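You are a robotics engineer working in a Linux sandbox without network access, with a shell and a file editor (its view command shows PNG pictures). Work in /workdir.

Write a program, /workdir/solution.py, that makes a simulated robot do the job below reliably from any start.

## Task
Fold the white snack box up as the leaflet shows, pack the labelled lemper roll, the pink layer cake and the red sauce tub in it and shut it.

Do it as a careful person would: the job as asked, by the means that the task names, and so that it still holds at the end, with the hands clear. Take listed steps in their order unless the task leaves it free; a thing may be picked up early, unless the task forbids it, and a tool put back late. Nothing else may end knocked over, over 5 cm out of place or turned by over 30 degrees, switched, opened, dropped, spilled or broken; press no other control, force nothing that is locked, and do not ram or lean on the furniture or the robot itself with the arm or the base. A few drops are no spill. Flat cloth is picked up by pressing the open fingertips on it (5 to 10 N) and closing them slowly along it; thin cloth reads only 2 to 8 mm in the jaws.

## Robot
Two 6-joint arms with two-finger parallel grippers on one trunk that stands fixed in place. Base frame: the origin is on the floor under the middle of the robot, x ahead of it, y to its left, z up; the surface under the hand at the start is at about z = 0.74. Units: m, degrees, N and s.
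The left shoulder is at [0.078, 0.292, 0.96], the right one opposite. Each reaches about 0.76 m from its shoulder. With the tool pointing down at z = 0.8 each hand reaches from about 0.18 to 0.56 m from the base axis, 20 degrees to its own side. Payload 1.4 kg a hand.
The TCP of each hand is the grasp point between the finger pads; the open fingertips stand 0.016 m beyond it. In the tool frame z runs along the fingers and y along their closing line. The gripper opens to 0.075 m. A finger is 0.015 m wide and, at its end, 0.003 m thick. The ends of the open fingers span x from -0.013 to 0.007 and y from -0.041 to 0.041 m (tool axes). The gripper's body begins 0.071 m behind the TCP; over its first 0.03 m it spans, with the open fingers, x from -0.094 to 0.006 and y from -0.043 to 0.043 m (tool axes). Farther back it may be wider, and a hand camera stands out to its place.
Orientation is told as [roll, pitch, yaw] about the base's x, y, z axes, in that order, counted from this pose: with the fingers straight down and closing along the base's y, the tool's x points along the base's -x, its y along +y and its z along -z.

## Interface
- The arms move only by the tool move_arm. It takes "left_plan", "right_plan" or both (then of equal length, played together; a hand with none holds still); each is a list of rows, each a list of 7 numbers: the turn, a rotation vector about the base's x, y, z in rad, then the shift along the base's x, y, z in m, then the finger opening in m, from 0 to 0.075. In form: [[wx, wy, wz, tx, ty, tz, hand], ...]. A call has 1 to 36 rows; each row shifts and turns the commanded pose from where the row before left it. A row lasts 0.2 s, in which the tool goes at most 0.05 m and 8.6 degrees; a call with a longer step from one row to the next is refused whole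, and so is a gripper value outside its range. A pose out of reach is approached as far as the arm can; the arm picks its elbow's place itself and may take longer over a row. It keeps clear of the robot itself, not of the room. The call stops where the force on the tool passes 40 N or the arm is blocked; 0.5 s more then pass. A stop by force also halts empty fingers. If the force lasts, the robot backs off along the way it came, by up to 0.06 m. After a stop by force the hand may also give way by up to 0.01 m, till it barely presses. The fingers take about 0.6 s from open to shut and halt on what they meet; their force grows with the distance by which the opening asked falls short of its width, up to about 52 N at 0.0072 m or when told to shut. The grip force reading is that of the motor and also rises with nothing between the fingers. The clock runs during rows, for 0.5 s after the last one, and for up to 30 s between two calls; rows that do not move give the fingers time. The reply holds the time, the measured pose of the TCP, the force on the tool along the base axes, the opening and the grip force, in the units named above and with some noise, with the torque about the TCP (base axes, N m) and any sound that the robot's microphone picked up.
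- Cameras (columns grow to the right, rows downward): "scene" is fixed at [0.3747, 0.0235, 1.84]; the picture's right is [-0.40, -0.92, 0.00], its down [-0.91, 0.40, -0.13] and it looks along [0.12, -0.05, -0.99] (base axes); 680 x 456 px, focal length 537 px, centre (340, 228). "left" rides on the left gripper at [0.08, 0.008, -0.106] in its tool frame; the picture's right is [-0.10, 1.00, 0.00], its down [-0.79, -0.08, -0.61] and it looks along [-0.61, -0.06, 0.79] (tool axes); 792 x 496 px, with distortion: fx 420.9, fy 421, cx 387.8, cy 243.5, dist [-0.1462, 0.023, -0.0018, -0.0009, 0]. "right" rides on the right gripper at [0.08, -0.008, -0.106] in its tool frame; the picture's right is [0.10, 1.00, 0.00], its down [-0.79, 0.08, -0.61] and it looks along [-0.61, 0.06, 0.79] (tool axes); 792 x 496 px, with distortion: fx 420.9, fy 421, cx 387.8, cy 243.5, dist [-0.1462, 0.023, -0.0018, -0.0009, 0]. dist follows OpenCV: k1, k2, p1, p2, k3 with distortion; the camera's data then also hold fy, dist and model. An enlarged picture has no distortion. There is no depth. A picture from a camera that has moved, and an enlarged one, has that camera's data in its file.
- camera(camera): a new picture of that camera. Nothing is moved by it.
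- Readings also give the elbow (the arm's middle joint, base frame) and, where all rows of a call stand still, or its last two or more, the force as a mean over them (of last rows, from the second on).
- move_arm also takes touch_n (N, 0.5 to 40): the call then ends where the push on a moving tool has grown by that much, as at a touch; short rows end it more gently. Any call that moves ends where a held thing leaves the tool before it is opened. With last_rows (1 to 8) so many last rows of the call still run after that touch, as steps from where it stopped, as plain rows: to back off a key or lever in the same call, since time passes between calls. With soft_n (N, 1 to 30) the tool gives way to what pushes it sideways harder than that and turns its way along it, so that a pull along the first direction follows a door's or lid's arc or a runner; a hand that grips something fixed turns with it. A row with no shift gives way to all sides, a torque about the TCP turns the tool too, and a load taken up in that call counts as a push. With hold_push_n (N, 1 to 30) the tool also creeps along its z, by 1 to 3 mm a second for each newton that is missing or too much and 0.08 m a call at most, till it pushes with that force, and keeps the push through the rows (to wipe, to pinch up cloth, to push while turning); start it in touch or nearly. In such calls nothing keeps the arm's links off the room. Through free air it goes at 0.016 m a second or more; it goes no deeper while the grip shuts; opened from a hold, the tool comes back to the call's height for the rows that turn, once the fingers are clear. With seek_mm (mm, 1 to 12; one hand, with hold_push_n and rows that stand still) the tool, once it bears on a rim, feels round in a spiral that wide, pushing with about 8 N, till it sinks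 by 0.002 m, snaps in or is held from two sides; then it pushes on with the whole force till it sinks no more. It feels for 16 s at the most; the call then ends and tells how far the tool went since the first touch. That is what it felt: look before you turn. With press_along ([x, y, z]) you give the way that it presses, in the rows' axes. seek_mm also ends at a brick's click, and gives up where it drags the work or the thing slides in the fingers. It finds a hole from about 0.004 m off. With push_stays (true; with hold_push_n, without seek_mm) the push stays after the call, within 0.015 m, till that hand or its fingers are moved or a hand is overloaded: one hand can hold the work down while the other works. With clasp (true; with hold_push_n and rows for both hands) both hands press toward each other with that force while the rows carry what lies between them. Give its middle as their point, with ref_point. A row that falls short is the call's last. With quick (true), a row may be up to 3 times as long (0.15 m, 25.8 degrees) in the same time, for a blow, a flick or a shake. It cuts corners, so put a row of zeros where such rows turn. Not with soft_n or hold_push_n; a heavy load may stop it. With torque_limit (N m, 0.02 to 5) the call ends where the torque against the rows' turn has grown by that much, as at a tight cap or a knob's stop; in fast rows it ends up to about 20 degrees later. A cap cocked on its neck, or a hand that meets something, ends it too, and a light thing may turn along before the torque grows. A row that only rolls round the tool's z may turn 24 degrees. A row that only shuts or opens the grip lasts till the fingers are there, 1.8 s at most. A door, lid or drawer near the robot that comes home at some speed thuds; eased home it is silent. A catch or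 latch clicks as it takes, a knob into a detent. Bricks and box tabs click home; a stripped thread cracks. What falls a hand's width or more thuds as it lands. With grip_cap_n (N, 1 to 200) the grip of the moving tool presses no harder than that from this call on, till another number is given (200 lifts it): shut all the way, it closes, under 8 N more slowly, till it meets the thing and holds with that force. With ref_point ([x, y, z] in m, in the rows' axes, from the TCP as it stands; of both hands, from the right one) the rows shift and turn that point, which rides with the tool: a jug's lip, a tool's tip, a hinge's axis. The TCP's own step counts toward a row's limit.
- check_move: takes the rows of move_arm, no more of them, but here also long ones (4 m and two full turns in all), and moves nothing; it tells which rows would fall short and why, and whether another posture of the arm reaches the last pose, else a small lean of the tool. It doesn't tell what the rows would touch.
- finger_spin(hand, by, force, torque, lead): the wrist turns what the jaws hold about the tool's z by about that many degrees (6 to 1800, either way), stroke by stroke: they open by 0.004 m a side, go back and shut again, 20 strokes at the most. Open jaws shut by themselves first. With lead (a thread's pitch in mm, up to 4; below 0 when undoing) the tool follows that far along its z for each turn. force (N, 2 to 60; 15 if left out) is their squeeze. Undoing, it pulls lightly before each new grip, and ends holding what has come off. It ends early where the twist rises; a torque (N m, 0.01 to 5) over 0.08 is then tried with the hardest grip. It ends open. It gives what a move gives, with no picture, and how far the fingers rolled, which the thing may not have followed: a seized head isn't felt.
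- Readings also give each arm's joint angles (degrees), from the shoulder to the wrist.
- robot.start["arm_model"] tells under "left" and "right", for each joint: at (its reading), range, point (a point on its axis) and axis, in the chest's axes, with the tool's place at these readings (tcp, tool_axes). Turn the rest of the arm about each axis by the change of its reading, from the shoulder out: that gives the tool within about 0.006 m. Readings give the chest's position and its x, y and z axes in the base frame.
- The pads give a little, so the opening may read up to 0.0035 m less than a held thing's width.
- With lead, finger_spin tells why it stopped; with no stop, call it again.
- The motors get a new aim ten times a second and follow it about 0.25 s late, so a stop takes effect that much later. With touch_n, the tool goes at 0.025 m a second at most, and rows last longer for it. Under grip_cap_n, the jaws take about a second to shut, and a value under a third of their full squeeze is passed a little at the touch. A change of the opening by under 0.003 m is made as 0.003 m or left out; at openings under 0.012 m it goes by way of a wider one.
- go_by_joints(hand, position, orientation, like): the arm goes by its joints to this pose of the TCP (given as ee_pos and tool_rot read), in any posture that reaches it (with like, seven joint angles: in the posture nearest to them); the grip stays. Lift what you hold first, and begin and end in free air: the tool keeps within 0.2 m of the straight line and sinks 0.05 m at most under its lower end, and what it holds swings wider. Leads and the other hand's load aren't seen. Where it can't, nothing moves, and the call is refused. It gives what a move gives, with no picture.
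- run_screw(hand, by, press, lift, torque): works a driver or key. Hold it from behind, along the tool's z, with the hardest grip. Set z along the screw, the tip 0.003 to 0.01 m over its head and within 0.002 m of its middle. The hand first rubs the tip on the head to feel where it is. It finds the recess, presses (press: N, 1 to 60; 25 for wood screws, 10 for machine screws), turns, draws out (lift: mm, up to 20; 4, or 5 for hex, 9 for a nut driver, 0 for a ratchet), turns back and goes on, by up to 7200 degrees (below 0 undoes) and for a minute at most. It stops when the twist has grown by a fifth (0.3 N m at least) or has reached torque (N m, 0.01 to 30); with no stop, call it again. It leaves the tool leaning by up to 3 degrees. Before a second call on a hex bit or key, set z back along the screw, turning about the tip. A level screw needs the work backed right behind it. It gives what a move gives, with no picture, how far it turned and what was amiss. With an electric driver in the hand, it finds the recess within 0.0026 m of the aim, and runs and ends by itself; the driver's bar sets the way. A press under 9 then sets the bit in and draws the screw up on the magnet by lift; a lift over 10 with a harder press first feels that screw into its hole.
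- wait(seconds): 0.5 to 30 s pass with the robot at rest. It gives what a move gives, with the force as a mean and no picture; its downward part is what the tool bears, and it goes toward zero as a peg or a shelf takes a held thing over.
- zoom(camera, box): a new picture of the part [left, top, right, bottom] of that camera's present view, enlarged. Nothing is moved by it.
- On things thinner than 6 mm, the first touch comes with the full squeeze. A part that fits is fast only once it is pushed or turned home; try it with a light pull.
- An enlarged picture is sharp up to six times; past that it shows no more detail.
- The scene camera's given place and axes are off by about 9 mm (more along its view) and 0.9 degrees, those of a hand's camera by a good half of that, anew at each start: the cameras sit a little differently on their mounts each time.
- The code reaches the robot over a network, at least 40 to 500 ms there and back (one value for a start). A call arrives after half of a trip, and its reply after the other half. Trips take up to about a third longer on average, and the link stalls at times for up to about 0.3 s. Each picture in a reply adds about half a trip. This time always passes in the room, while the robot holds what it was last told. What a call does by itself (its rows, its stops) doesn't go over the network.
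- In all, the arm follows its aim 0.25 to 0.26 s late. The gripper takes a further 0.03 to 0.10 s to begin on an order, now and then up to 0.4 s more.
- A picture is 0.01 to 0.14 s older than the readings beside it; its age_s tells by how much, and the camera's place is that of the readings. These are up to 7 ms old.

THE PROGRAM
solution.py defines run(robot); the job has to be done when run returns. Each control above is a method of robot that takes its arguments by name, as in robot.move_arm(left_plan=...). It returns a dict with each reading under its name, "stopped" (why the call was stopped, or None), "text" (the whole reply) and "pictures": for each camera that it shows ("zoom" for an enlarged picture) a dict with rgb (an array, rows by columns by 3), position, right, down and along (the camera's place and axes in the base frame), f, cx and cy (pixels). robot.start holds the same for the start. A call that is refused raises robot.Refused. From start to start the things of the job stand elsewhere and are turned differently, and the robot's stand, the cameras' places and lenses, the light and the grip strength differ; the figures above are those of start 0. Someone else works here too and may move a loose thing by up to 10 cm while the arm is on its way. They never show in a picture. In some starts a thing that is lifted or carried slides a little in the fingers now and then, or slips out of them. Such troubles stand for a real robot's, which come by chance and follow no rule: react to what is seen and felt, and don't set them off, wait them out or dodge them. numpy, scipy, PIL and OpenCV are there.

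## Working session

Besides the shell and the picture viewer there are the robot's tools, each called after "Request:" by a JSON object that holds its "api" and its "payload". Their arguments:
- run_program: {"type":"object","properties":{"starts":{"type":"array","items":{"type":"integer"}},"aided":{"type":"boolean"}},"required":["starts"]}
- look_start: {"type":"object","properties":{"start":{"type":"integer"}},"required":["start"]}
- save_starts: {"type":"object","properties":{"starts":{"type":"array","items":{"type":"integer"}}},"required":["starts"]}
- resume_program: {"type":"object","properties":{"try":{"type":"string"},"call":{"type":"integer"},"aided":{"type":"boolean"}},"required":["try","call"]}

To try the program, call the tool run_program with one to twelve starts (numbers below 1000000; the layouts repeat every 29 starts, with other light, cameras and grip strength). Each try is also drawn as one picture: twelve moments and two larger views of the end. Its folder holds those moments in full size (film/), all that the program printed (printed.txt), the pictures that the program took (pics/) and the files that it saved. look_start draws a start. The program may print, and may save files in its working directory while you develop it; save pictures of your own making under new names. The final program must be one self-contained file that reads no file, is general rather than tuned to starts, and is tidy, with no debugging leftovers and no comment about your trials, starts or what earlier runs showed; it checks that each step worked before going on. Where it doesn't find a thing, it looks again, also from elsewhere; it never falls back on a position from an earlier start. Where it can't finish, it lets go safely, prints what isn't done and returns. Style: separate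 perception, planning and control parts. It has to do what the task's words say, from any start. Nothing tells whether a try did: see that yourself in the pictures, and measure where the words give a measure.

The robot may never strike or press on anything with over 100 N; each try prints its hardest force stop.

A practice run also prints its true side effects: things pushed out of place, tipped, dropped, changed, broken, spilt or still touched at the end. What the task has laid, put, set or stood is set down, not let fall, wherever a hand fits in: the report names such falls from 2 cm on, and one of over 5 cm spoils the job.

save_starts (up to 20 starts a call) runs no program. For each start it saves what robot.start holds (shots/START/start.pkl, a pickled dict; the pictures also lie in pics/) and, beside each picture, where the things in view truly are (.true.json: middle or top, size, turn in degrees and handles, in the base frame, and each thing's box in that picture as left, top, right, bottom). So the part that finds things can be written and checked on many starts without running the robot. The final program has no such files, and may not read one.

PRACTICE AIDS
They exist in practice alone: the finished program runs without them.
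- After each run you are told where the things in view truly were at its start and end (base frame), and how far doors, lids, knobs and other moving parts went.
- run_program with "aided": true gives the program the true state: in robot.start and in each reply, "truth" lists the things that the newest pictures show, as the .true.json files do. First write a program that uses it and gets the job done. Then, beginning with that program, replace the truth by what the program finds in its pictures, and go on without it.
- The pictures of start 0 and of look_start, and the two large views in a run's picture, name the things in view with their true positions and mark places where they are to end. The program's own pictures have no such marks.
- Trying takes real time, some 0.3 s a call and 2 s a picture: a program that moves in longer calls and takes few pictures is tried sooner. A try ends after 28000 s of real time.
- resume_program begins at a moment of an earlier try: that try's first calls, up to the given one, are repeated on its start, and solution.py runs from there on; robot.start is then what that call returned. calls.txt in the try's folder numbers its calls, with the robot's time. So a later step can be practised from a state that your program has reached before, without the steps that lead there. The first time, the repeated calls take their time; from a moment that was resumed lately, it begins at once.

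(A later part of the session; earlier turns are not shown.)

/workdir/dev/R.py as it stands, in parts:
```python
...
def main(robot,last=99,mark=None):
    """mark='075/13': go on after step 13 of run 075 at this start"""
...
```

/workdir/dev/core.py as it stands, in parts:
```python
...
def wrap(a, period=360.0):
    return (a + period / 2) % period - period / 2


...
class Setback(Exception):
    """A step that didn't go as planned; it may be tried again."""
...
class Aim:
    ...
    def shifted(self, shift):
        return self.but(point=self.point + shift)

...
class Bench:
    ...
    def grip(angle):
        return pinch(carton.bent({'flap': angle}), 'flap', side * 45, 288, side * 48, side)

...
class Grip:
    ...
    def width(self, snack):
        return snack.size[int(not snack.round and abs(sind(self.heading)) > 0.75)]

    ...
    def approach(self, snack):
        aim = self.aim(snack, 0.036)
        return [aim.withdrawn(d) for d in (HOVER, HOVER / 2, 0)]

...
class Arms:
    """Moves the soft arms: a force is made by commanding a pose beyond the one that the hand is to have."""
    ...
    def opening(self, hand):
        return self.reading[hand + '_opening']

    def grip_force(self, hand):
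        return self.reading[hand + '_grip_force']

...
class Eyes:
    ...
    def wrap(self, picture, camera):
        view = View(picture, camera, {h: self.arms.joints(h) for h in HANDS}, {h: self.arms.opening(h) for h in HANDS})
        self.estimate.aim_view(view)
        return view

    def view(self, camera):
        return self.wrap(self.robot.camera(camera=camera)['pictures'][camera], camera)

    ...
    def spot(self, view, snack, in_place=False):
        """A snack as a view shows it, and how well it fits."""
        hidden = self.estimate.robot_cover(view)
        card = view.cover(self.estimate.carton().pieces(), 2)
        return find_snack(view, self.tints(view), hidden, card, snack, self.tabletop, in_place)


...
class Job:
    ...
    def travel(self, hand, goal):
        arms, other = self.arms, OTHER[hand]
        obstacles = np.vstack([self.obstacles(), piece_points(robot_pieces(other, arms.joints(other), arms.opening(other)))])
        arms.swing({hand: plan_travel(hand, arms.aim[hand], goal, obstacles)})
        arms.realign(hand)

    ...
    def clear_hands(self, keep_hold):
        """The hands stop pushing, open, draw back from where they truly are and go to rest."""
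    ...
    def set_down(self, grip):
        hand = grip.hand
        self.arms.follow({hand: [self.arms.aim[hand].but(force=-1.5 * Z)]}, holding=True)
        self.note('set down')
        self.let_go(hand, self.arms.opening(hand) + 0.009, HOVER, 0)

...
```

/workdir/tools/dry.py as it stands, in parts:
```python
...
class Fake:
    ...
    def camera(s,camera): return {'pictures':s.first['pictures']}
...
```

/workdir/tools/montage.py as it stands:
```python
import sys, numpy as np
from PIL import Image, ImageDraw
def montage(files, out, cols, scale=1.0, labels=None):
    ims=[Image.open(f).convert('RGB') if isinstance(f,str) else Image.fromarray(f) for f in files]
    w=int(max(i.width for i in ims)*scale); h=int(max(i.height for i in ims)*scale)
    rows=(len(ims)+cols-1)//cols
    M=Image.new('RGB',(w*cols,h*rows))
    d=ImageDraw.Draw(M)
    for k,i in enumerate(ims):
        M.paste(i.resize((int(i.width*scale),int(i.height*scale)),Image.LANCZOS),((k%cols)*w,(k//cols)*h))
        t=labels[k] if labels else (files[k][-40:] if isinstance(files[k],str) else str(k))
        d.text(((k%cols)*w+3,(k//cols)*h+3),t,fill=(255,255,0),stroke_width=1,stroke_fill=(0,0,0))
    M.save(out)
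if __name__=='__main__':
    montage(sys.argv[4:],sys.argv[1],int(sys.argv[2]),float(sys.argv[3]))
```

```bash
cd /workdir && for d in runs/077_start52 runs/077_start37; do echo "== $d"; grep -n "gripped\|set down\|trouble\|setback\|NOTE" $d/log.txt | sed 's/\[[0-9]*[slr] [0-9.]* w[0-9]*\]//g' | cut -c1-190 | head -42; done; grep -n "SNACKS = " -A4 /tmp/src077/b_model.py; grep -h "gripped\|set down" runs/07[5-7]_*/log.txt | grep -o "gripped ....\|set down ....\|open \[.*" | paste - - | awk '{print}' | sed 's/open//; s/set down/set/' | tr -d '[],' | awk '{o=($3<$4)?$3:$4; printf "%s %s %s; ", substr($1,1,1),$2,o} END{print ""}' | fold -w 220
```

```text
== runs/077_start52
9:#33 gripped roll at [455 275] err(9,1,-0) z0 tilt0 open [31.5, 75.0]
10:#35 set down roll at [561 347] err(-97,-71,1) z0 tilt0 open [31.5, 75.0]
14:#45 gripped cake at [619 223] err(8,-1,-0) z0 tilt0 open [28.1, 75.0]
15:#47 set down cake at [565 443] err(62,-221,-74) z0 tilt1 open [28.1, 75.0]
19:#57 gripped  tub at [ 487 -347] err(5,-2,0) z0 tilt0 open [75.0, 45.8]
20:#59 set down  tub at [ 488 -414] err(4,65,0) z0 tilt1 open [75.0, 45.8]
75:  NOTE 187 heard: click, click
86:  NOTE 203 heard: click, click
87:  NOTE 203 stopped in row 1 (right hand): the force on the tool passed its limit at 40 N (the readings are from after the stop); the commanded pose is now the measured one
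99:#222 gripped roll at [563 347] err(9,0,-0) z0 tilt1 open [33.4, 74.5]
100:#223 trouble roll at [419 162] err(153,185,4) z4 tilt6 open [28.5, 74.5]
102:#223 setback: the lemper roll is not in the fingers l(-166,-26,32)F(0,-1,2)o28 box d(-0,-6,-0) | 
108:#235 gripped roll at [419 163] err(9,-1,-0) z0 tilt0 open [28.3, 74.5]
110:#235 setback: the lemper roll is not in the fingers l(-170,-27,18)F(0,1,-2)o28 box d(-0,-6,0) | 
116:#246 gripped roll at [420 163] err(7,-0,-0) z1 tilt6 open [26.7, 74.5]
118:#246 setback: the lemper roll is not in the fingers l(-170,-25,22)F(0,0,-1)o27 box d(-0,-6,-0) | 
124:#257 gripped roll at [421 165] err(8,-1,-0) z1 tilt4 open [27.4, 74.5]
126:#257 setback: the lemper roll is not in the fingers l(-171,-25,20)F(-0,-0,0)o27 box d(-0,-6,-0) | 
== runs/077_start37
9:#33 gripped roll at [390 160] err(-1,-1,-0) z0 tilt0 open [31.3, 75.0]
10:#35 set down roll at [366 363] err(23,-204,18) z0 tilt1 open [31.3, 75.0]
14:#45 gripped cake at [448  79] err(-3,-1,0) z0 tilt0 open [26.6, 75.0]
15:#47 set down cake at [572 333] err(-127,-255,-37) z0 tilt0 open [26.6, 75.0]
79:  NOTE 195 heard: click, click
89:  NOTE 206 stopped in row 11 (right hand): the held thing left the tool; the commanded pose is now the measured one
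92:  NOTE 211 heard: click, click
104:#233 gripped roll at [365 363] err(2,-0,-0) z0 tilt1 open [31.0, 75.0]
105:#237 set down roll at [451  50] err(-84,313,38) z4 tilt3 open [31.0, 75.0]
113:#253 gripped cake at [573 333] err(-3,-7,-1) z0 tilt0 open [28.6, 75.0]
114:#257 set down cake at [458   3] err(112,323,-4) z3 tilt0 open [21.9, 75.0]
122:#269 gripped  tub at [ 282 -449] err(-7,-7,0) z0 tilt0 open [74.7, 45.9]
123:#273 set down  tub at [454 -42] err(-179,-414,0) z3 tilt0 roll at [453  49] err(8,5,22) z3 tilt0 cake at [461   4] err(-7,-1,-2) z3 tilt0 open [74.7, 46.0]
149:  NOTE 325 stopped in row 18 (left hand): the held thing left the tool; the commanded pose is now the measured one
190:SNACKS = [Snack('lemper roll', np.vstack([prism(oblong(38, 60), 7, 27), prism(oblong(26, 58), 0, 34)]),
191-                prism(oblong(29, 56), 34), 'green', 'pale', 4.5),
192-          Snack('layer cake', prism(oblong(32, 60), 0, 22), prism(oblong(32, 60), 22), 'pink', 'pink', 4.0),
193-          Snack('sauce tub', np.vstack([prism(disc(47), 22, 26), prism(disc(40), 0)]), prism(disc(36), 26), 'red', 'pale', 4.5)]
194-
g tub 45.7; s tub 45.7; g roll 31.0; s roll 31.0; g roll 33.5; s roll 29.2; g cake 27.0; s cake 27.0; g tub 45.7; s tub 45.7; g roll 32.7; s roll 32.7; g cake 27.7; s cake 27.7; g roll 31.2; s roll 31.2; g cake 26.2; s c
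ake 26.2; g tub 45.6; s tub 45.6; g roll 30.9; s roll 30.9; g roll 30.6; s roll 30.6; g cake 29.2; s cake 29.2; g roll 33.8; s roll 33.8; g cake 28.8; g cake 28.4; s cake 28.4; g roll 32.4; s roll 32.4; g cake 28.8; s ca
ke 28.8; g tub 45.4; s tub 45.4; g roll 30.7; s roll 30.7; g cake 28.6; s cake 28.6; g roll 32.3; s roll 32.3; g cake 27.0; s cake 27.0; g tub 46.0; s tub 46.0; g roll 31.0; s roll 31.0; g cake 28.6; s cake 28.0; g roll 
32.5; s roll 32.3; g cake 28.6; s cake 25.8; g tub 45.4; s tub 45.4; g roll 30.5; s roll 30.5; g cake 29.0; s cake 29.0; g roll 30.4; s roll 30.2; g cake 28.9; s cake 28.9; g tub 45.4; s tub 45.4; g roll 34.1; s roll 34.
1; g cake 26.0; s cake 26.0; g cake 27.6; s cake 27.6; g roll 32.5; s roll 32.2; g cake 28.9; s cake 28.9; g tub 45.6; s tub 45.6; g roll 31.3; s roll 30.9; g cake 26.5; s cake 26.5; g tub 45.6; s tub 45.6; g roll 31.6; 
s roll 31.6; g cake 26.5; s cake 26.5; g roll 30.7; s roll 30.7; g roll 30.8; s roll 30.8; g cake 28.8; s cake 28.8; g tub 45.8; s tub 45.8; g roll 30.4; s roll 30.4; g roll 30.9; s roll 30.9; g cake 28.6; s cake 28.6; g
 roll 30.7; s roll 30.6; g cake 28.5; s cake 28.5; g tub 45.3; s tub 45.3; g roll 33.9; s roll 33.9; g cake 28.7; s cake 28.7; g roll 34.3; s roll 31.1; g cake 28.7; s cake 28.7; g tub 45.5; s tub 45.5; g roll 30.7; s ro
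ll 30.7; g cake 28.2; s cake 28.2; g tub 45.4; s tub 45.4; g roll 34.2; s roll 34.2; g cake 28.8; s cake 28.8; g tub 45.8; s tub 45.8; g roll 30.5; s roll 30.5; g cake 27.9; s cake 27.9; g roll 32.1; s roll 32.1; g cake 
26.5; s cake 26.6; g tub 45.2; s tub 45.2; g roll 31.0; s roll 31.0; g cake 28.7; s cake 28.7; g tub 45.8; s tub 45.8; g roll 31.0; s roll 31.0; g cake 28.6; s cake 28.6; g roll 32.1; s roll 31.9; g cake 28.8; s cake 28.
8; g tub 45.8; s tub 46.0; g roll 31.3; s roll 31.3; g cake 26.6; s cake 26.6; g roll 31.0; s roll 31.0; g cake 28.6; s cake 21.9; g tub 45.9; s tub 46.0; g roll 30.7; s roll 30.7; g cake 29.2; s cake 29.2; g roll 30.3; 
s roll 30.3; g cake 28.9; s cake 28.9; g tub 45.9; s tub 45.9; g roll 30.7; s roll 30.7; g cake 28.5; s cake 28.5; g roll 30.8; s roll 30.8; g cake 27.9; s cake 28.0; g tub 45.9; s tub 45.9; g roll 31.5; s roll 31.5; g c
ake 28.1; s cake 28.1; g tub 45.8; s tub 45.8; g roll 33.4; g roll 28.3; g roll 26.7; g roll 27.4; g roll 33.9; s roll 30.7; g roll 31.4; s roll 31.4; g roll 33.3; s roll 33.3; g roll 33.0; s roll 33.0; g roll 31.1; s ro
ll 31.1; g cake 28.8; s cake 28.8; g tub 45.8; s tub 46.0; g roll 31.5; s roll 31.5; g cake 26.9; s cake 26.9; g tub 45.1; s tub 45.1; g roll 30.6; s roll 30.6; g cake 27.5; s cake 27.5; g roll 30.7; s roll 30.7; g cake 
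28.5; s cake 28.5; g tub 45.1; s tub 45.1; g roll 32.4; s roll 32.4; g cake 27.0; s cake 27.0; g roll 31.1; s roll 31.1; g cake 27.0; s cake 27.0; g tub 45.9; s tub 45.9; g roll 32.2; s roll 32.2; g cake 27.4; s cake 27.
4; g tub 45.3; s tub 45.3; g roll 34.3; s roll 34.3; g cake 28.1; s cake 28.1; g tub 45.3; s tub 45.3; 
```

```bash
cd /workdir && sed -n '/== 13/,/== 15/p' runs/082_start81/log.txt | cut -c1-260; sed -n '280,296p' runs/082_start81/calls.txt; ls runs/082_start81/pics | grep png | tail -32 | tr '\n' ' '; ls runs/082_start81/film
```

```text
== 13 pack the sauce tub
[60s 0.79 w302]#275 looked box d(-0,-6,-0) | 
#276 snacks [0.94]  tub at [ 494 -416] err(3,0,0) z0 tilt0 open [75.0, 75.0]
#278 seen 0.82 open [75.0, 75.0]
#280 seen 0.77  tub at [ 494 -416] err(1,-2,0) z0 tilt0 open [75.0, 75.0]
#283 gripped  tub at [ 495 -417] err(-0,-2,0) z0 tilt0 open [75.0, 46.0]
[61s 0.80 w232]#287 set down  tub at [485 -30] err(10,-389,0) z48 tilt18 roll at [493 141] err(-35,-98,-10) z3 tilt0 cake at [498  93] err(-43,-96,-3) z3 tilt0 open [75.0, 44.5]
#290 snacks [0.7]  tub at [483 -32] err(6,-1,0) z0 tilt0 roll at [487 141] err(-29,-98,-4) z3 tilt0 cake at [487  92] err(-32,-95,3) z3 tilt0 open [75.0, 74.5]
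MARK 13 call 290 t=637
== 14 bend the tuck flap
[62s 0.10 w302 REJECTED][63s 0.78 w104][64s 0.78 w305]#293 looked box d(-1,-6,-0) | 
[65s 0.78 w305]#294 looked box d(-1,-6,-0) | 
[66s 0.75 w254][67s 0.79 w304]#302 looked box d(-1,-7,1) | i-=90.2
[68s 0.78 w305]#303 looked box d(-1,-7,1) | 
[69s 0.78 w291][70s 0.79 w264]#309 looked l(-91,-12,55)F(-0,-3,-8)o9 box d(0,-5,0) tilt1 | i-=91.0
#313 flap turned l(-92,-13,54)F(-0,-2,-8)o9 r(46,21,196)F(1,2,2)o2 box d(-1,-7,0) | lid=1.0 flap=75.2
#314 flap pushed l(-92,-13,54)F(-0,-2,-8)o9 r(46,8,165)F(-1,3,-5)o30 box d(-1,-7,0) | back=89.9 lid=3.3 flap=118.6
[71s 0.73 w225]#316 measured flap 62.2 true flap=62.6 l(-92,-13,54)F(-0,-2,-9)o9 r(90,-30,216)F(1,-1,0)o30 box d(-1,-7,0) | lid=-1.0 flap=62.6
MARK 14 call 316 t=690
== 15 bend the right wing
280 611.3 s camera
281 613.0 s move_arm
282 614.6 s move_arm
283 617.9 s move_arm
284 622.7 s move_arm
285 623.0 s zoom
286 628.7 s move_arm
287 629.8 s move_arm
288 632.4 s move_arm
289 637.0 s move_arm
290 637.3 s zoom
291 637.9 s zoom
292 638.4 s camera
293 639.0 s zoom
294 639.5 s zoom
295 643.6 s move_arm
296 643.9 s zoom
297_left.png 298_zoom.png 301_zoom.png 303_left.png 305_left.png 310_zoom.png 316_zoom.png 317_zoom.png 318_zoom.png 320_right.png 322_right.png 327_zoom.png 333_zoom.png 334_zoom.png 335_scene.png 336_zoom.png 337_zoom.png 339_zoom.png 345_zoom.png 346_zoom.png 348_zoom.png 352_zoom.png 360_zoom.png 361_zoom.png 368_right.png 373_zoom.png 379_left.png 380_zoom.png 382_left.png 395_zoom.png 397_left.png 399_scene.png 00_0s.png
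01_37s.png
02_67s.png
03_109s.png
04_150s.png
05_198s.png
06_280s.png
07_404s.png
08_564s.png
09_638s.png
10_751s.png
11_805s.png
```

```bash
cd /workdir && rm -f view/a.png; P=runs/082_start81; python3 tools/montage.py view/a.png 3 0.62 $P/pics/317_zoom.png $P/pics/327_zoom.png $P/pics/333_zoom.png $P/pics/334_zoom.png $P/pics/335_scene.png $P/film/09_638s.png
```

```text
(no output)
```

View /workdir/view/a.png

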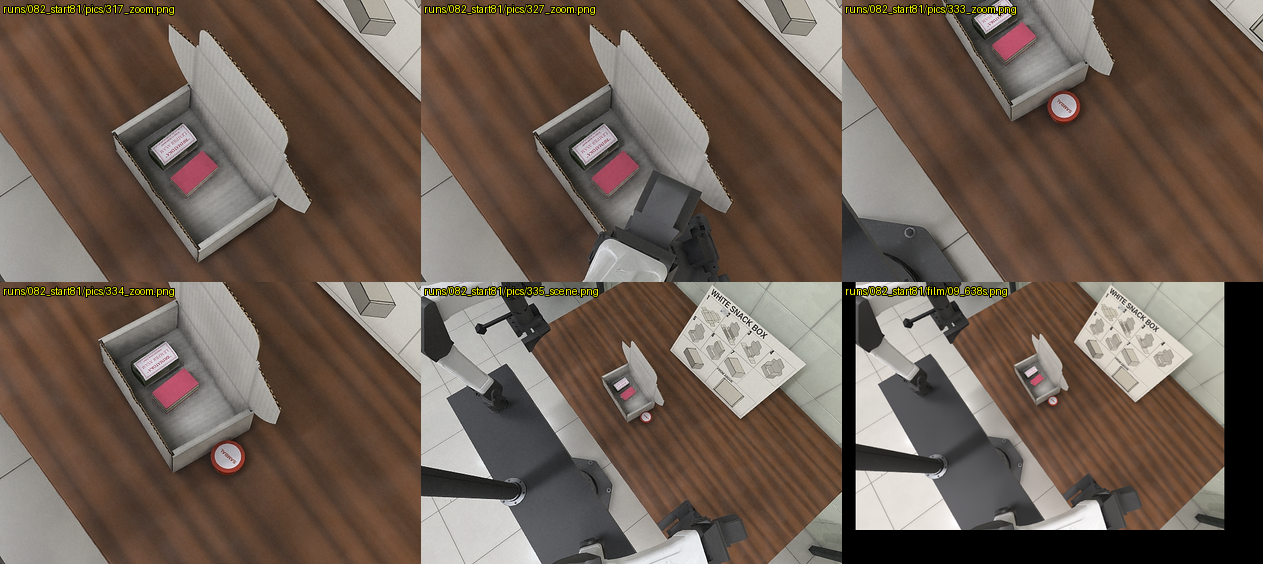

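```bash
cd /workdir && grep -n "MARK" runs/082_start66/log.txt | head -2; grep -n "def fit_carton" -A52 src/c_vision.py; cat > solution.py <<'E'
import sys,os; sys.path.insert(0,'/workdir/dev')
from R import *
def run(robot):
    follow=Arms.follow; state={}
    def pick(s,snack,grip):
        hand,arms=grip.hand,s.arms
        s.travel(hand, grip.approach(snack)[0])
        for step in (1,2):
            seen, score = s.eyes.spot(s.eyes.view(hand), snack, in_place=True)
            twist = 0 if snack.round else wrap(seen.yaw - snack.yaw, 180)
            snack = snack.at(seen.foot, snack.yaw + twist)
            arms.follow({hand: [grip.approach(snack)[step]]})
        def go(ds,**k):
            try: arms.follow({hand:[grip.aim(snack,d*MM) for d in ds]},**k)
            except Setback as e: print(e)
            return 'o%.1f g%.1f'%(arms.opening(hand)*1e3,arms.grip_force(hand))
        print(snack.name)
        for cap in (200,4.5):
          for d in ((2,2.5,3,3.5,4) if 'cake' in snack.name else (3,4,5,6,7)):
            out=''
            for _ in range(4):
                go([12.8-d]*2); out+=' | '+go([9.6-d,6.4-d,3.2-d,-d,-d],grip_cap_n=cap)
            print(' cap',cap,'ask',grip.width(snack)*1e3-d,out)
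        go([14]*3); raise Setback('x')
    Job.pick=pick
    def persist(s,step,*a):
        try: step(*a)
        except Setback: s.clear_hands(False)
    Job.persist=persist
    def lay_out(s):
        for n in ('layer cake','lemper roll'): s.persist(s.park,n)
    Job.lay_out=lay_out
    main(robot,1,'082/0')
E
```

```text
3:MARK 0 call 26 t=30
63:MARK 1 call 175 t=277
288:    def fit_carton(self, view, hidden, start, search):
289-        """Fits the state to the carton's edges in a view, beginning at the state `start`."""
290-        wobble = vec(*[0.001] * 3, *[0.003] * 3) * (0.2 if view.camera == 'scene' else 1.0)
291-        information = np.zeros((self.SIZE + 6,) * 2)
292-        information[:-6, :-6], information[-6:, -6:] = np.linalg.inv(self.cov), np.diag(wobble ** -2)
293-        x, mean = np.r_[start, np.zeros(6)], np.r_[self.x, np.zeros(6)]
294-        for reach, sigmas in search:
295-            G = np.hstack([self.aim_view(view, x), np.eye(6)])
296-            view.place, view.axes = view.place + x[-6:-3], exp_rot(x[-3:]) @ view.axes
297-            carton = self.carton(x)
298-            points, pixels, across, sample, dark, weight = carton_edges(view, carton, hidden)
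299-            if len(points) < 12:
300-                return None
301-            offset, height = edge_candidates(view.shade, pixels, across, reach)
302-            pull = pixel_pull(view, points, pixels, across)
303-            frames = carton.frames()
304-            hinges = np.array([frames[c][0] @ PANELS[c].crease * MM + frames[c][1] for c in CREASES])
305-            axes = np.array([frames[c][0] @ PANELS[c].axis for c in CREASES])
306-            J = -np.hstack([pull, np.cross(points - view.place, pull)]) @ G
307-            J[:, self.PLACE] = np.column_stack([pull[:, :2], np.cross(points - carton.centre, pull)[:, 2]])
308-            moved = MOVED_BY[EDGE_PANEL[sample]] - MOVED_BY[NAMES.index(self.flat)]
309-            J[:, self.BENDS] = (np.cross(axes, points[:, None] - hinges) * pull[:, None]).sum(2) * moved
310-            step, H, found = settle_on_edges(J, offset, edge_strength(height, dark), weight, sigmas, information, x - mean)
311-            x += step
312-        return Fit(x[:-6], np.linalg.inv(H)[:-6, :-6], pixels, found, weight)
313-
314-    def scan_bend(self, view, hidden, crease, angles):
315-        """For each angle of a crease, how strongly the view shows the edges that would follow from it."""
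316-        self.aim_view(view)
317-        column, evidence = CREASES.index(crease), []
318-        moved = MOVED_BY[:, column] != MOVED_BY[NAMES.index(self.flat), column]
319-        for angle in angles:
320-            points, pixels, across, sample, dark, weight = carton_edges(view, self.carton().bent({crease: angle}), hidden)
321-            own = moved[EDGE_PANEL[sample]] & EDGE_CUT[sample]
322-            if own.sum() < 4:
323-                evidence.append(0.0)
324-                continue
325-            slack = np.clip(0.0025 * view.focal[0] / np.linalg.norm(points[own] - view.place, axis=1), 1.5, 8)[:, None]
326-            offset, height = edge_candidates(view.shade, pixels[own], across[own], 16)
327-            like = (edge_strength(height, dark[own]) * np.exp(-0.5 * (offset / slack) ** 2)).max(1)
328-            evidence.append(weight[own] @ (like - 0.3))
329-        return np.array(evidence)
330-
331-    def scan_outline(self, view, tints, hidden, crease, angles):
332-        """For each angle of a crease, how much more card than table the view shows within the carton's outline."""
333-        gain = (1.0 * tints['pale'] - tints['wood']) * ~hidden
334-        return np.array([gain[view.cover(self.carton().bent({crease: angle}).pieces())].sum() for angle in angles])
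335-
336-    def accept(self, fit):
337-        self.x, self.cov = fit.x, (fit.cov + fit.cov.T) / 2
338-
339-
340-def edge_strength(height, dark):
```

Request:
{"api": "resume_program", "payload": {"try": "runs/082_start66", "call": 26, "aided": true}}

```text
start 66: the program ran to its end; ended at 302 s after 179 calls; force stops 0; side effects: sb roll broken; sb cake broken; picture: runs/083_start66/film.png
truly, at the start (base frame, m): white snack box middle [0.346, -0.155, 0.741], turned -89.0 degrees; labelled lemper roll middle [0.389, 0.161, 0.757], turned 149.0 degrees; white snack box inside top [0.35, -0.155, 0.743], turned -89.0 degrees; pink layer cake middle [0.448, 0.078, 0.751], turned -124.0 degrees; red sauce tub middle [0.282, -0.449, 0.753], turned -166.0 degrees; white snack box left front ear middle [0.251, -0.035, 0.741], turned to -0.0 degrees (shut 90.0, open 0.0); white snack box left wall top middle [0.343, 0.012, 0.741], turned to 0.0 degrees (shut 90.0, open 0.0); white snack box left inner wall middle [0.342, 0.047, 0.741], turned to 0.0 degrees (shut 90.0, open 0.0); white snack box left outer wall middle [0.344, -0.024, 0.741], turned to 0.0 degrees (shut 90.0, open 0.0); white snack box right outer wall middle [0.349, -0.286, 0.741], turned to 0.0 degrees (shut 90.0, open 0.0); white snack box right wall top middle [0.35, -0.322, 0.741], turned to 0.0 degrees (shut 90.0, open 0.0); white snack box right front ear middle [0.256, -0.279, 0.741], turned to -0.0 degrees (shut 90.0, open 0.0); white snack box right inner wall middle [0.35, -0.357, 0.741], turned to 0.0 degrees (shut 90.0, open 0.0); white snack box right back ear middle [0.441, -0.276, 0.741], turned to 0.0 degrees (shut 90.0, open 0.0); white snack box left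 back ear middle [0.437, -0.031, 0.741], turned to 0.0 degrees (shut 90.0, open 0.0); white snack box front wall middle [0.253, -0.157, 0.741], turned to 0.0 degrees (shut 90.0, open 0.0)
truly, at the end (base frame, m): white snack box middle [0.346, -0.155, 0.741], turned -89.0 degrees; labelled lemper roll middle [0.389, 0.161, 0.757], turned 149.0 degrees; white snack box inside top [0.35, -0.155, 0.743], turned -89.0 degrees; pink layer cake middle [0.448, 0.078, 0.751], turned -123.0 degrees; red sauce tub middle [0.282, -0.449, 0.753], turned -166.0 degrees; white snack box right inner wall middle [0.35, -0.357, 0.741], turned to 0.0 degrees (shut 90.0, open 0.0); white snack box right wall top middle [0.35, -0.322, 0.741], turned to 0.0 degrees (shut 90.0, open 0.0); white snack box right front ear middle [0.256, -0.279, 0.741], turned to -0.0 degrees (shut 90.0, open 0.0); white snack box right outer wall middle [0.349, -0.286, 0.741], turned to 0.0 degrees (shut 90.0, open 0.0); white snack box right back ear middle [0.441, -0.276, 0.741], turned to 0.0 degrees (shut 90.0, open 0.0); white snack box front wall middle [0.253, -0.157, 0.741], turned to 0.0 degrees (shut 90.0, open 0.0); white snack box right lid wing middle [0.536, -0.263, 0.741], turned to 0.0 degrees (shut 90.0, open 0.0); white snack box back wall middle [0.44, -0.153, 0.741], turned to -0.0 degrees (shut 90.0, open 0.0); white snack box lid middle [0.533, -0.151, 0.741], turned to -0.0 degrees (shut 90.0, open 0.0); white snack box left inner wall middle [0.342, 0.047, 0.741], turned to 0.0 degrees (shut 90.0, open 0.0); white snack box left front ear middle [0.251, -0.035, 0.741], turned to -0.0 degrees (shut 90.0, open 0.0)
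truly, parts that move: white snack box left front ear turns from 90 (shut) to 0 (open) degrees: -0 at the start, -0 to -0 on the way, -0 at the end; white snack box left wall top turns from 90 (shut) to 0 (open) degrees: 0 at the start, 0 to 0 on the way, 0 at the end; white snack box left inner wall turns from 90 (shut) to 0 (open) degrees: 0 at the start, 0 to 0 on the way, 0 at the end; white snack box left outer wall turns from 90 (shut) to 0 (open) degrees: 0 at the start, 0 to 0 on the way, 0 at the end; white snack box right outer wall turns from 90 (shut) to 0 (open) degrees: 0 at the start, 0 to 0 on the way, 0 at the end; white snack box right wall top turns from 90 (shut) to 0 (open) degrees: 0 at the start, 0 to 0 on the way, 0 at the end; white snack box right front ear turns from 90 (shut) to 0 (open) degrees: -0 at the start, -0 to -0 on the way, -0 at the end; white snack box right inner wall turns from 90 (shut) to 0 (open) degrees: 0 at the start, 0 to 0 on the way, 0 at the end
ok | setbacks 0 | lid=-0.0
```

```bash
cd /workdir && cut -c1-200 runs/083*/log.txt
```

```text
== 1 lay the blank out
#27 snacks [0.9] roll at [389 161] err(0,-3,1) z0 tilt0 cake at [448  78] err(-2,-3,0) z0 tilt0  tub at [ 282 -449] err(-4,-6,0) z0 tilt0 open [74.9, 74.9]
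layer cake
 cap 200 ask 30.0  | o29.7 g0.0 | o29.7 g0.0 | o29.7 g0.1 | o29.7 g0.1
 cap 200 ask 29.5  | o29.4 g0.1 | o29.4 g0.0 | o29.4 g0.1 | o29.7 g0.1
 cap 200 ask 29.0  | o29.4 g0.0 | o29.4 g0.1 | o29.0 g0.1 | o29.0 g0.2
 cap 200 ask 28.5  | o29.0 g0.0 | o29.0 g0.1 | o29.0 g0.0 | o28.3 g1.0
 cap 200 ask 28.0  | o27.6 g1.8 | o28.0 g0.9 | o27.6 g0.1 | o27.6 g0.1
 cap 4.5 ask 30.0  | o29.7 g0.0 | o30.1 g0.0 | o31.1 g0.0 | o31.1 g0.1
 cap 4.5 ask 29.5  | o29.0 g0.1 | o29.0 g0.0 | o29.0 g0.1 | o29.0 g0.0
 cap 4.5 ask 29.0  | o30.4 g0.2 | o28.3 g0.0 | o28.3 g0.1 | o28.3 g0.0
 cap 4.5 ask 28.5  | o29.4 g0.1 | o28.3 g0.0 | o28.3 g0.0 | o28.3 g0.0
 cap 4.5 ask 28.0  | o28.3 g0.0 | o27.3 g0.0 | o28.3 g0.2 | o27.3 g0.1
#116 snacks [0.83] roll at [389 161] err(-1,-4,1) z0 tilt0 open [74.9, 74.9]
lemper roll
 cap 200 ask 35.0  | o35.3 g0.0 | o35.3 g0.0 | o35.3 g0.0 | o34.7 g0.1
 cap 200 ask 34.0  | o33.6 g0.1 | o33.9 g0.1 | o34.3 g0.1 | o34.3 g0.0
 cap 200 ask 33.0  | o33.3 g1.5 | o33.3 g1.0 | o33.3 g0.3 | o32.5 g0.7
 cap 200 ask 32.0  | o32.2 g2.9 | o32.2 g2.0 | o30.4 g1.9 | o30.4 g2.0
 cap 200 ask 31.0  | o30.8 g1.8 | o30.8 g0.1 | o31.1 g0.0 | o31.1 g0.0
 cap 4.5 ask 35.0  | o36.0 g0.1 | o35.0 g0.2 | o35.0 g0.0 | o35.0 g0.1
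 cap 4.5 ask 34.0  | o33.9 g0.1 | o35.0 g0.1 | o32.2 g0.0 | o33.3 g0.1
 cap 4.5 ask 33.0  | o33.3 g0.0 | o31.1 g0.2 | o33.3 g0.0 | o33.3 g0.1
 cap 4.5 ask 32.0  | o31.1 g0.0 | o31.1 g0.2 | o31.1 g0.0 | o31.1 g0.1
 cap 4.5 ask 31.0  | o30.4 g0.7 | o30.4 g0.4 | o30.4 g0.0 | o31.5 g0.0
MARK 1 call 204 t=302
END ok | 
```

```bash
cd /workdir && python3 - <<'E'
s=open('solution.py').read()
a=s.index("        for cap in (200"); b=s.index("        go([14]*3)")
s=s[:a]+'''        for cap in (1.5,2,2.5,3):
            out=''
            for k in range(9):
                go([10+0.45*k]*2); out+=' | '+go([-75]*5,grip_cap_n=cap)
            print(' cap',cap,out)
'''+s[b:]
open('solution.py','w').write(s)
E
```

```text
(no output)
```

Request:
{"api": "resume_program", "payload": {"try": "runs/082_start66", "call": 26, "aided": true}}

```text
start 66: the program ran to its end; ended at 338 s after 163 calls; force stops 0; side effects: none; picture: runs/084_start66/film.png
truly, at the start (base frame, m): white snack box middle [0.346, -0.155, 0.741], turned -89.0 degrees; labelled lemper roll middle [0.389, 0.161, 0.757], turned 149.0 degrees; white snack box inside top [0.35, -0.155, 0.743], turned -89.0 degrees; pink layer cake middle [0.448, 0.078, 0.751], turned -124.0 degrees; red sauce tub middle [0.282, -0.449, 0.753], turned -166.0 degrees; white snack box left front ear middle [0.251, -0.035, 0.741], turned to -0.0 degrees (shut 90.0, open 0.0); white snack box left wall top middle [0.343, 0.012, 0.741], turned to 0.0 degrees (shut 90.0, open 0.0); white snack box left inner wall middle [0.342, 0.047, 0.741], turned to 0.0 degrees (shut 90.0, open 0.0); white snack box left outer wall middle [0.344, -0.024, 0.741], turned to 0.0 degrees (shut 90.0, open 0.0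); white snack box right outer wall middle [0.349, -0.286, 0.741], turned to 0.0 degrees (shut 90.0, open 0.0); white snack box right wall top middle [0.35, -0.322, 0.741], turned to 0.0 degrees (shut 90.0, open 0.0); white snack box right front ear middle [0.256, -0.279, 0.741], turned to -0.0 degrees (shut 90.0, open 0.0); white snack box right inner wall middle [0.35, -0.357, 0.741], turned to 0.0 degrees (shut 90.0, open 0.0); white snack box right back ear middle [0.441, -0.276, 0.741], turned to 0.0 degrees (shut 90.0, open 0.0); white snack box left back ear middle [0.437, -0.031, 0.741], turned to 0.0 degrees (shut 90.0, open 0.0); white snack box front wall middle [0.253, -0.157, 0.741], turned to 0.0 degrees (shut 90.0, open 0.0)
truly, at the end (base frame, m): white snack box middle [0.346, -0.155, 0.741], turned -89.0 degrees; labelled lemper roll middle [0.389, 0.16, 0.757], turned 149.0 degrees; white snack box inside top [0.35, -0.155, 0.743], turned -89.0 degrees; pink layer cake middle [0.448, 0.077, 0.751], turned -123.0 degrees; red sauce tub middle [0.282, -0.449, 0.753], turned -166.0 degrees; white snack box right inner wall middle [0.35, -0.357, 0.741], turned to 0.0 degrees (shut 90.0, open 0.0); white snack box right wall top middle [0.35, -0.322, 0.741], turned to 0.0 degrees (shut 90.0, open 0.0); white snack box right front ear middle [0.256, -0.279, 0.741], turned to -0.0 degrees (shut 90.0, open 0.0); white snack box right outer wall middle [0.349, -0.286, 0.741], turned to 0.0 degrees (shut 90.0, open 0.0); white snack box right back ear middle [0.441, -0.276, 0.741], turned to 0.0 degrees (shut 90.0, open 0.0); white snack box front wall middle [0.253, -0.157, 0.741], turned to 0.0 degrees (shut 90.0, open 0.0); white snack box right lid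 wing middle [0.536, -0.263, 0.741], turned to 0.0 degrees (shut 90.0, open 0.0); white snack box back wall middle [0.44, -0.153, 0.741], turned to -0.0 degrees (shut 90.0, open 0.0); white snack box lid middle [0.533, -0.151, 0.741], turned to -0.0 degrees (shut 90.0, open 0.0); white snack box left inner wall middle [0.342, 0.047, 0.741], turned to 0.0 degrees (shut 90.0, open 0.0); white snack box left front ear middle [0.251, -0.035, 0.741], turned to -0.0 degrees (shut 90.0, open 0.0)
truly, parts that move: white snack box left front ear turns from 90 (shut) to 0 (open) degrees: -0 at the start, -0 to -0 on the way, -0 at the end; white snack box left wall top turns from 90 (shut) to 0 (open) degrees: 0 at the start, 0 to 0 on the way, 0 at the end; white snack box left inner wall turns from 90 (shut) to 0 (open) degrees: 0 at the start, 0 to 0 on the way, 0 at the end; white snack box left outer wall turns from 90 (shut) to 0 (open) degrees: 0 at the start, 0 to 0 on the way, 0 at the end; white snack box right outer wall turns from 90 (shut) to 0 (open) degrees: 0 at the start, 0 to 0 on the way, 0 at the end; white snack box right wall top turns from 90 (shut) to 0 (open) degrees: 0 at the start, 0 to 0 on the way, 0 at the end; white snack box right front ear turns from 90 (shut) to 0 (open) degrees: -0 at the start, -0 to -0 on the way, -0 at the end; white snack box right inner wall turns from 90 (shut) to 0 (open) degrees: 0 at the start, 0 to 0 on the way, 0 at the end
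ok | setbacks 0 | lid=-0.0
```

```bash
cd /workdir && cut -c1-200 runs/084*/log.txt
```

```text
== 1 lay the blank out
#27 snacks [0.89] roll at [389 161] err(0,-3,1) z0 tilt0 cake at [448  78] err(-3,-2,0) z0 tilt0  tub at [ 282 -449] err(-4,-6,0) z0 tilt0 open [74.9, 74.9]
layer cake
 cap 1.5  | o29.4 g2.6 | o30.8 g1.0 | o30.1 g2.0 | o30.4 g1.8 | o29.0 g2.7 | o25.5 g12.0 | o28.7 g2.7 | o29.0 g2.2 | o29.4 g1.0
 cap 2  | o29.0 g2.7 | o26.9 g5.8 | o27.3 g5.6 | o28.7 g2.2 | o28.3 g3.0 | o29.7 g1.5 | o29.0 g2.4 | o29.4 g1.5 | o29.7 g1.7
 cap 2.5  | o29.0 g2.0 | o29.4 g2.3 | o26.9 g6.0 | o28.7 g2.6 | o29.0 g2.3 | o28.7 g2.7 | o26.9 g6.3 | o29.4 g1.8 | o26.9 g6.4
 cap 3  | o29.0 g1.9 | o28.0 g3.9 | o28.7 g3.0 | o29.0 g2.1 | o28.7 g2.5 | o27.6 g4.4 | o27.6 g4.2 | o28.0 g3.8 | o28.7 g2.5
#108 snacks [0.83] roll at [389 161] err(-1,-4,1) z0 tilt0 cake at [448  77] err(-3,-1,-1) z0 tilt0 open [74.5, 74.9]
lemper roll
 cap 1.5  | o32.5 g2.9 | o35.7 g0.8 | o36.0 g1.0 | o36.0 g1.3 | o34.7 g1.9 | o35.0 g1.7 | o35.3 g1.2 | o36.7 g0.8 | o35.7 g0.8
 cap 2  | o31.8 g4.3 | o31.8 g4.1 | o32.2 g3.7 | o32.2 g4.3 | o33.6 g2.2 | o31.8 g4.1 | o35.3 g1.4 | o31.8 g4.4 | o30.1 g5.0
 cap 2.5  | o32.9 g2.2 | o33.3 g1.8 | o30.4 g4.8 | o30.8 g4.6 | o30.8 g4.0 | o31.1 g4.3 | o33.6 g2.3 | o33.3 g1.8 | o33.6 g2.0
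 cap 3  | o31.1 g4.0 | o32.9 g2.1 | o30.4 g5.4 | o30.4 g4.8 | o30.8 g3.9 | o31.1 g4.3 | o32.5 g2.5 | o33.3 g1.9 | o32.9 g1.9
MARK 1 call 188 t=338
END ok | 
```

```bash
cd /workdir && python3 - <<'E'
s=open('solution.py').read()
a=s.index("        for cap in (1.5"); b=s.index("        go([14]*3)")
s=s[:a]+'''        for cap,start in ((1.0,12),(1.5,5),(1.5,12)):
            out=''
            for k in range(18):
                go([start+0.2*k]*2); r=go([-75]*5,grip_cap_n=cap); out+='|'+r.replace('o','').replace(' g','/')
                if k%2:
                    a=grip.aim(snack,-0.075)
                    try: arms.follow({hand:[a.shifted(0.04*Z)]},holding=True); t=s.eyes.robot.camera(camera=hand); z=[x['centre'][2] for x in t['truth'] if snack.name in x['name']] if k%6==1 else None; arms.follow({hand:[a]},holding=True)
                    except Setback as e: out+='!'+str(e)[30:60]
                    out+='>%.1f'%(arms.opening(hand)*1e3)+(' z%.0f'%(z[0]*1e3-740) if z else '')
            print(' cap',cap,start,out)
'''+s[b:]
s=s.replace("t=s.eyes.robot.camera(camera=hand); z=[x['centre'][2] for x in t['truth'] if snack.name in x['name']] if k%6==1 else None","z=[x['centre'][2] for x in s.eyes.robot.camera(camera=hand)['truth'] if snack.name in x['name']] if k%6==1 else None")
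open('solution.py','w').write(s)
E
grep -n "MARK 0" runs/082_start62/log.txt
```

```text
3:MARK 0 call 26 t=30
```

Request:
{"api": "resume_program", "payload": {"try": "runs/082_start66", "call": 26, "aided": true}}

```text
start 66: the program ran to its end; ended at 343 s after 193 calls; force stops 0; side effects: none; picture: runs/085_start66/film.png
truly, at the start (base frame, m): white snack box middle [0.346, -0.155, 0.741], turned -89.0 degrees; labelled lemper roll middle [0.389, 0.161, 0.757], turned 149.0 degrees; white snack box inside top [0.35, -0.155, 0.743], turned -89.0 degrees; pink layer cake middle [0.448, 0.078, 0.751], turned -124.0 degrees; red sauce tub middle [0.282, -0.449, 0.753], turned -166.0 degrees; white snack box left front ear middle [0.251, -0.035, 0.741], turned to -0.0 degrees (shut 90.0, open 0.0); white snack box left wall top middle [0.343, 0.012, 0.741], turned to 0.0 degrees (shut 90.0, open 0.0); white snack box left inner wall middle [0.342, 0.047, 0.741], turned to 0.0 degrees (shut 90.0, open 0.0); white snack box left outer wall middle [0.344, -0.024, 0.741], turned to 0.0 degrees (shut 90.0, open 0.0); white snack box right outer wall middle [0.349, -0.286, 0.741], turned to 0.0 degrees (shut 90.0, open 0.0); white snack box right wall top middle [0.35, -0.322, 0.741], turned to 0.0 degrees (shut 90.0, open 0.0); white snack box right front ear middle [0.256, -0.279, 0.741], turned to -0.0 degrees (shut 90.0, open 0.0); white snack box right inner wall middle [0.35, -0.357, 0.741], turned to 0.0 degrees (shut 90.0, open 0.0); white snack box right back ear middle [0.441, -0.276, 0.741], turned to 0.0 degrees (shut 90.0, open 0.0); white snack box left back ear middle [0.437, -0.031, 0.741], turned to 0.0 degrees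 (shut 90.0, open 0.0); white snack box front wall middle [0.253, -0.157, 0.741], turned to 0.0 degrees (shut 90.0, open 0.0)
truly, at the end (base frame, m): white snack box middle [0.346, -0.155, 0.741], turned -89.0 degrees; labelled lemper roll middle [0.386, 0.161, 0.757], turned 149.0 degrees; white snack box inside top [0.35, -0.155, 0.743], turned -89.0 degrees; pink layer cake middle [0.448, 0.077, 0.751], turned -124.0 degrees; red sauce tub middle [0.282, -0.449, 0.753], turned -166.0 degrees; white snack box left inner wall middle [0.342, 0.047, 0.741], turned to 0.0 degrees (shut 90.0, open 0.0); white snack box left wall top middle [0.343, 0.012, 0.741], turned to 0.0 degrees (shut 90.0, open 0.0); white snack box left outer wall middle [0.344, -0.024, 0.741], turned to 0.0 degrees (shut 90.0, open 0.0); white snack box left back ear middle [0.437, -0.031, 0.741], turned to 0.0 degrees (shut 90.0, open 0.0); white snack box right inner wall middle [0.35, -0.357, 0.741], turned to 0.0 degrees (shut 90.0, open 0.0); white snack box right wall top middle [0.35, -0.322, 0.741], turned to 0.0 degrees (shut 90.0, open 0.0); white snack box right front ear middle [0.256, -0.279, 0.741], turned to -0.0 degrees (shut 90.0, open 0.0); white snack box right outer wall middle [0.349, -0.286, 0.741], turned to 0.0 degrees (shut 90.0, open 0.0); white snack box left front ear middle [0.251, -0.035, 0.741], turned to -0.0 degrees (shut 90.0, open 0.0); white snack box left lid wing middle [0.531, -0.04, 0.741], turned to 0.0 degrees (shut 90.0, open 0.0); white snack box right back ear middle [0.441, -0.276, 0.741], turned to 0.0 degrees (shut 90.0, open 0.0)
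truly, parts that move: white snack box left front ear turns from 90 (shut) to 0 (open) degrees: -0 at the start, -0 to -0 on the way, -0 at the end; white snack box left wall top turns from 90 (shut) to 0 (open) degrees: 0 at the start, 0 to 0 on the way, 0 at the end; white snack box left inner wall turns from 90 (shut) to 0 (open) degrees: 0 at the start, 0 to 0 on the way, 0 at the end; white snack box left outer wall turns from 90 (shut) to 0 (open) degrees: 0 at the start, 0 to 0 on the way, 0 at the end; white snack box right outer wall turns from 90 (shut) to 0 (open) degrees: 0 at the start, 0 to 0 on the way, 0 at the end; white snack box right wall top turns from 90 (shut) to 0 (open) degrees: 0 at the start, 0 to 0 on the way, 0 at the end; white snack box right front ear turns from 90 (shut) to 0 (open) degrees: -0 at the start, -0 to -0 on the way, -0 at the end; white snack box right inner wall turns from 90 (shut) to 0 (open) degrees: 0 at the start, 0 to 0 on the way, 0 at the end
FAILED in 1 lay the blank out at call 217: UnboundLocalError("cannot access local variable 'z' where it is not associated with a value") | setbacks 0 | lid=-0.0?
```

```bash
cd /workdir && cut -c1-420 runs/085*/log.txt
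```

```text
== 1 lay the blank out
#27 snacks [0.89] roll at [389 161] err(0,-3,1) z0 tilt0 cake at [448  78] err(-3,-2,0) z0 tilt0  tub at [ 282 -449] err(-4,-6,0) z0 tilt0 open [74.9, 74.9]
layer cake
 cap 1.0 12 |31.5/2.1|31.8/1.8>31.8 z45|29.4/3.1|31.5/1.1>31.8|30.1/2.0|29.4/2.8>29.4|29.7/2.4|29.4/3.0>29.4 z44|29.7/2.0|30.1/2.0>30.1|30.4/1.4|30.8/2.0>30.8|29.4/3.1|31.8/1.7>31.8 z42|31.1/3.1|29.7/2.2>29.7|31.8/1.9|29.4/2.6>29.4
 cap 1.5 5 |30.8/1.8|30.1/2.1>30.1 z42|31.5/1.8|31.1/2.7>30.8|31.1/2.0|29.7/2.4>29.7|31.1/1.6|29.4/2.8>29.4 z44|31.8/2.8|29.4/3.3>29.4|29.7/2.2|29.4/2.5>29.4|29.7/2.0|30.1/2.1>30.1 z43|30.4/1.8|30.1/2.0>30.1|30.4/2.6|31.8/2.2>31.8
 cap 1.5 12 |31.1/2.0|31.1/1.1>31.5 z43|29.7/2.2|31.8/1.1>31.8|29.4/2.3|29.7/1.8>29.7|30.4/2.2|30.8/2.7>30.4 z42|30.1/2.0|31.1/0.9>31.1|30.4/1.9|30.8/1.1>30.8|31.1/1.5|28.0/4.7>28.0 z44|29.4/2.9|29.0/3.0>29.0|31.5/2.1|29.7/1.7>29.7
#207 snacks [0.83] roll at [389 161] err(-1,-4,1) z0 tilt0 cake at [448  77] err(-3,-1,0) z0 tilt0 open [74.9, 74.9]
lemper roll
  NOTE 217 stopped in row 4 (left hand): the held thing left the tool; the commanded pose is now the measured one
!! pick:26 < move:2042 < move_aside:2068 < park:2061 < persist:31 < lay_out:35 UnboundLocalError("cannot access local variable 'z' where it is not associated with a value")
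#218 failed r(242,-78,191)F(0,0,0)o75 box d(-2,2,0) | 
END FAILED in 1 lay the blank out at call 217: UnboundLocalError("cannot access local variable 'z' where it is not associated with a value") | 
```

```bash
cd /workdir && sed -i "s/for cap,start in ((1.0,12),(1.5,5),(1.5,12)):/for cap,start in ((1.5,8),(1.8,8),(2.2,8)):/; s/a=grip.aim(snack,-0.075)/a=grip.aim(snack,-0.075); z=None/; s/for n in ('layer cake','lemper roll')/for n in ('lemper roll',)/; s/except Setback as e: out+='!'+str(e)\[30:60\]/except Setback as e: out+='!'; arms.follow({hand:[a]})/" solution.py
```

```text
(no output)
```

Request:
{"api": "resume_program", "payload": {"try": "runs/082_start66", "call": 26, "aided": true}}

```text
start 66: the program ran to its end; ended at 428 s after 182 calls; force stops 0; side effects: sb roll broken; picture: runs/086_start66/film.png
truly, at the start (base frame, m): white snack box middle [0.346, -0.155, 0.741], turned -89.0 degrees; labelled lemper roll middle [0.389, 0.161, 0.757], turned 149.0 degrees; white snack box inside top [0.35, -0.155, 0.743], turned -89.0 degrees; pink layer cake middle [0.448, 0.078, 0.751], turned -124.0 degrees; red sauce tub middle [0.282, -0.449, 0.753], turned -166.0 degrees; white snack box left front ear middle [0.251, -0.035, 0.741], turned to -0.0 degrees (shut 90.0, open 0.0); white snack box left wall top middle [0.343, 0.012, 0.741], turned to 0.0 degrees (shut 90.0, open 0.0); white snack box left inner wall middle [0.342, 0.047, 0.741], turned to 0.0 degrees (shut 90.0, open 0.0); white snack box left outer wall middle [0.344, -0.024, 0.741], turned to 0.0 degrees (shut 90.0, open 0.0); white snack box right outer wall middle [0.349, -0.286, 0.741], turned to 0.0 degrees (shut 90.0, open 0.0); white snack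 box right wall top middle [0.35, -0.322, 0.741], turned to 0.0 degrees (shut 90.0, open 0.0); white snack box right front ear middle [0.256, -0.279, 0.741], turned to -0.0 degrees (shut 90.0, open 0.0); white snack box right inner wall middle [0.35, -0.357, 0.741], turned to 0.0 degrees (shut 90.0, open 0.0); white snack box right back ear middle [0.441, -0.276, 0.741], turned to 0.0 degrees (shut 90.0, open 0.0); white snack box left back ear middle [0.437, -0.031, 0.741], turned to 0.0 degrees (shut 90.0, open 0.0); white snack box front wall middle [0.253, -0.157, 0.741], turned to 0.0 degrees (shut 90.0, open 0.0)
truly, at the end (base frame, m): white snack box middle [0.346, -0.155, 0.741], turned -89.0 degrees; labelled lemper roll middle [0.341, 0.189, 0.755], turned 152.0 degrees; white snack box inside top [0.35, -0.155, 0.743], turned -89.0 degrees; pink layer cake middle [0.448, 0.078, 0.751], turned -124.0 degrees; red sauce tub middle [0.282, -0.449, 0.753], turned -166.0 degrees; white snack box right inner wall middle [0.35, -0.357, 0.741], turned to 0.0 degrees (shut 90.0, open 0.0); white snack box right wall top middle [0.35, -0.322, 0.741], turned to 0.0 degrees (shut 90.0, open 0.0); white snack box right front ear middle [0.256, -0.279, 0.741], turned to -0.0 degrees (shut 90.0, open 0.0); white snack box right outer wall middle [0.349, -0.286, 0.741], turned to 0.0 degrees (shut 90.0, open 0.0); white snack box right back ear middle [0.441, -0.276, 0.741], turned to 0.0 degrees (shut 90.0, open 0.0); white snack box front wall middle [0.253, -0.157, 0.741], turned to 0.0 degrees (shut 90.0, open 0.0); white snack box right lid wing middle [0.536, -0.263, 0.741], turned to 0.0 degrees (shut 90.0, open 0.0); white snack box back wall middle [0.44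, -0.153, 0.741], turned to -0.0 degrees (shut 90.0, open 0.0); white snack box lid middle [0.533, -0.151, 0.741], turned to -0.0 degrees (shut 90.0, open 0.0); white snack box left inner wall middle [0.342, 0.047, 0.741], turned to 0.0 degrees (shut 90.0, open 0.0); white snack box left front ear middle [0.251, -0.035, 0.741], turned to -0.0 degrees (shut 90.0, open 0.0)
truly, parts that move: white snack box left front ear turns from 90 (shut) to 0 (open) degrees: -0 at the start, -0 to -0 on the way, -0 at the end; white snack box left wall top turns from 90 (shut) to 0 (open) degrees: 0 at the start, 0 to 0 on the way, 0 at the end; white snack box left inner wall turns from 90 (shut) to 0 (open) degrees: 0 at the start, 0 to 0 on the way, 0 at the end; white snack box left outer wall turns from 90 (shut) to 0 (open) degrees: 0 at the start, 0 to 0 on the way, 0 at the end; white snack box right outer wall turns from 90 (shut) to 0 (open) degrees: 0 at the start, 0 to 0 on the way, 0 at the end; white snack box right wall top turns from 90 (shut) to 0 (open) degrees: 0 at the start, 0 to 0 on the way, 0 at the end; white snack box right front ear turns from 90 (shut) to 0 (open) degrees: -0 at the start, -0 to -0 on the way, -0 at the end; white snack box right inner wall turns from 90 (shut) to 0 (open) degrees: 0 at the start, 0 to 0 on the way, 0 at the end
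ok | setbacks 0 | lid=-0.0
```

```bash
cd /workdir && cut -c1-420 runs/086*/log.txt
```

```text
== 1 lay the blank out
#27 snacks [0.83] roll at [389 161] err(-1,-4,-0) z0 tilt0 cake at [448  78] err(-2,-2,0) z0 tilt0  tub at [ 282 -449] err(-4,-6,0) z0 tilt0 open [74.9, 74.9]
lemper roll
  NOTE 50 stopped in row 4 (left hand): the held thing left the tool; the commanded pose is now the measured one
 cap 1.5 8 |31.8/4.0|36.0/1.0>36.0 z51|34.7/1.8|35.0/1.2>35.0|32.9/3.1|37.1/0.8!>0.0|0.0/14.5|0.0/0.0>0.0 z15|0.0/6.3|0.0/14.5>0.0|0.0/19.5|0.0/43.7>0.0|0.0/0.0|0.0/44.2>0.0 z15|0.0/1.2|0.0/31.8>0.0|0.0/0.1|0.0/44.0>0.0
 cap 1.8 8 |0.0/36.9|0.0/21.4>0.0 z15|0.0/43.8|0.0/43.1>0.0|0.0/44.0|0.0/15.7>0.0|0.0/41.1|0.0/16.5>0.0 z15|0.0/16.4|0.0/18.6>0.0|0.0/0.0|0.0/43.8>0.0|0.0/0.0|0.0/0.1>0.0 z15|0.0/0.1|0.0/0.0>0.0|0.0/44.3|0.0/44.1>0.0
 cap 2.2 8 |0.0/44.2|0.0/44.0>0.0 z15|0.0/19.4|0.0/44.2>0.0|0.0/43.7|0.0/43.6>0.0|0.0/23.2|0.0/24.5>0.0 z15|0.0/13.1|0.0/19.0>0.0|0.0/12.8|0.0/11.9>0.0|0.7/0.0|0.0/0.0>0.0 z15|0.0/0.0|0.0/26.4>0.0|0.0/43.8|0.0/43.8>0.0
MARK 1 call 207 t=428
END ok | 
```

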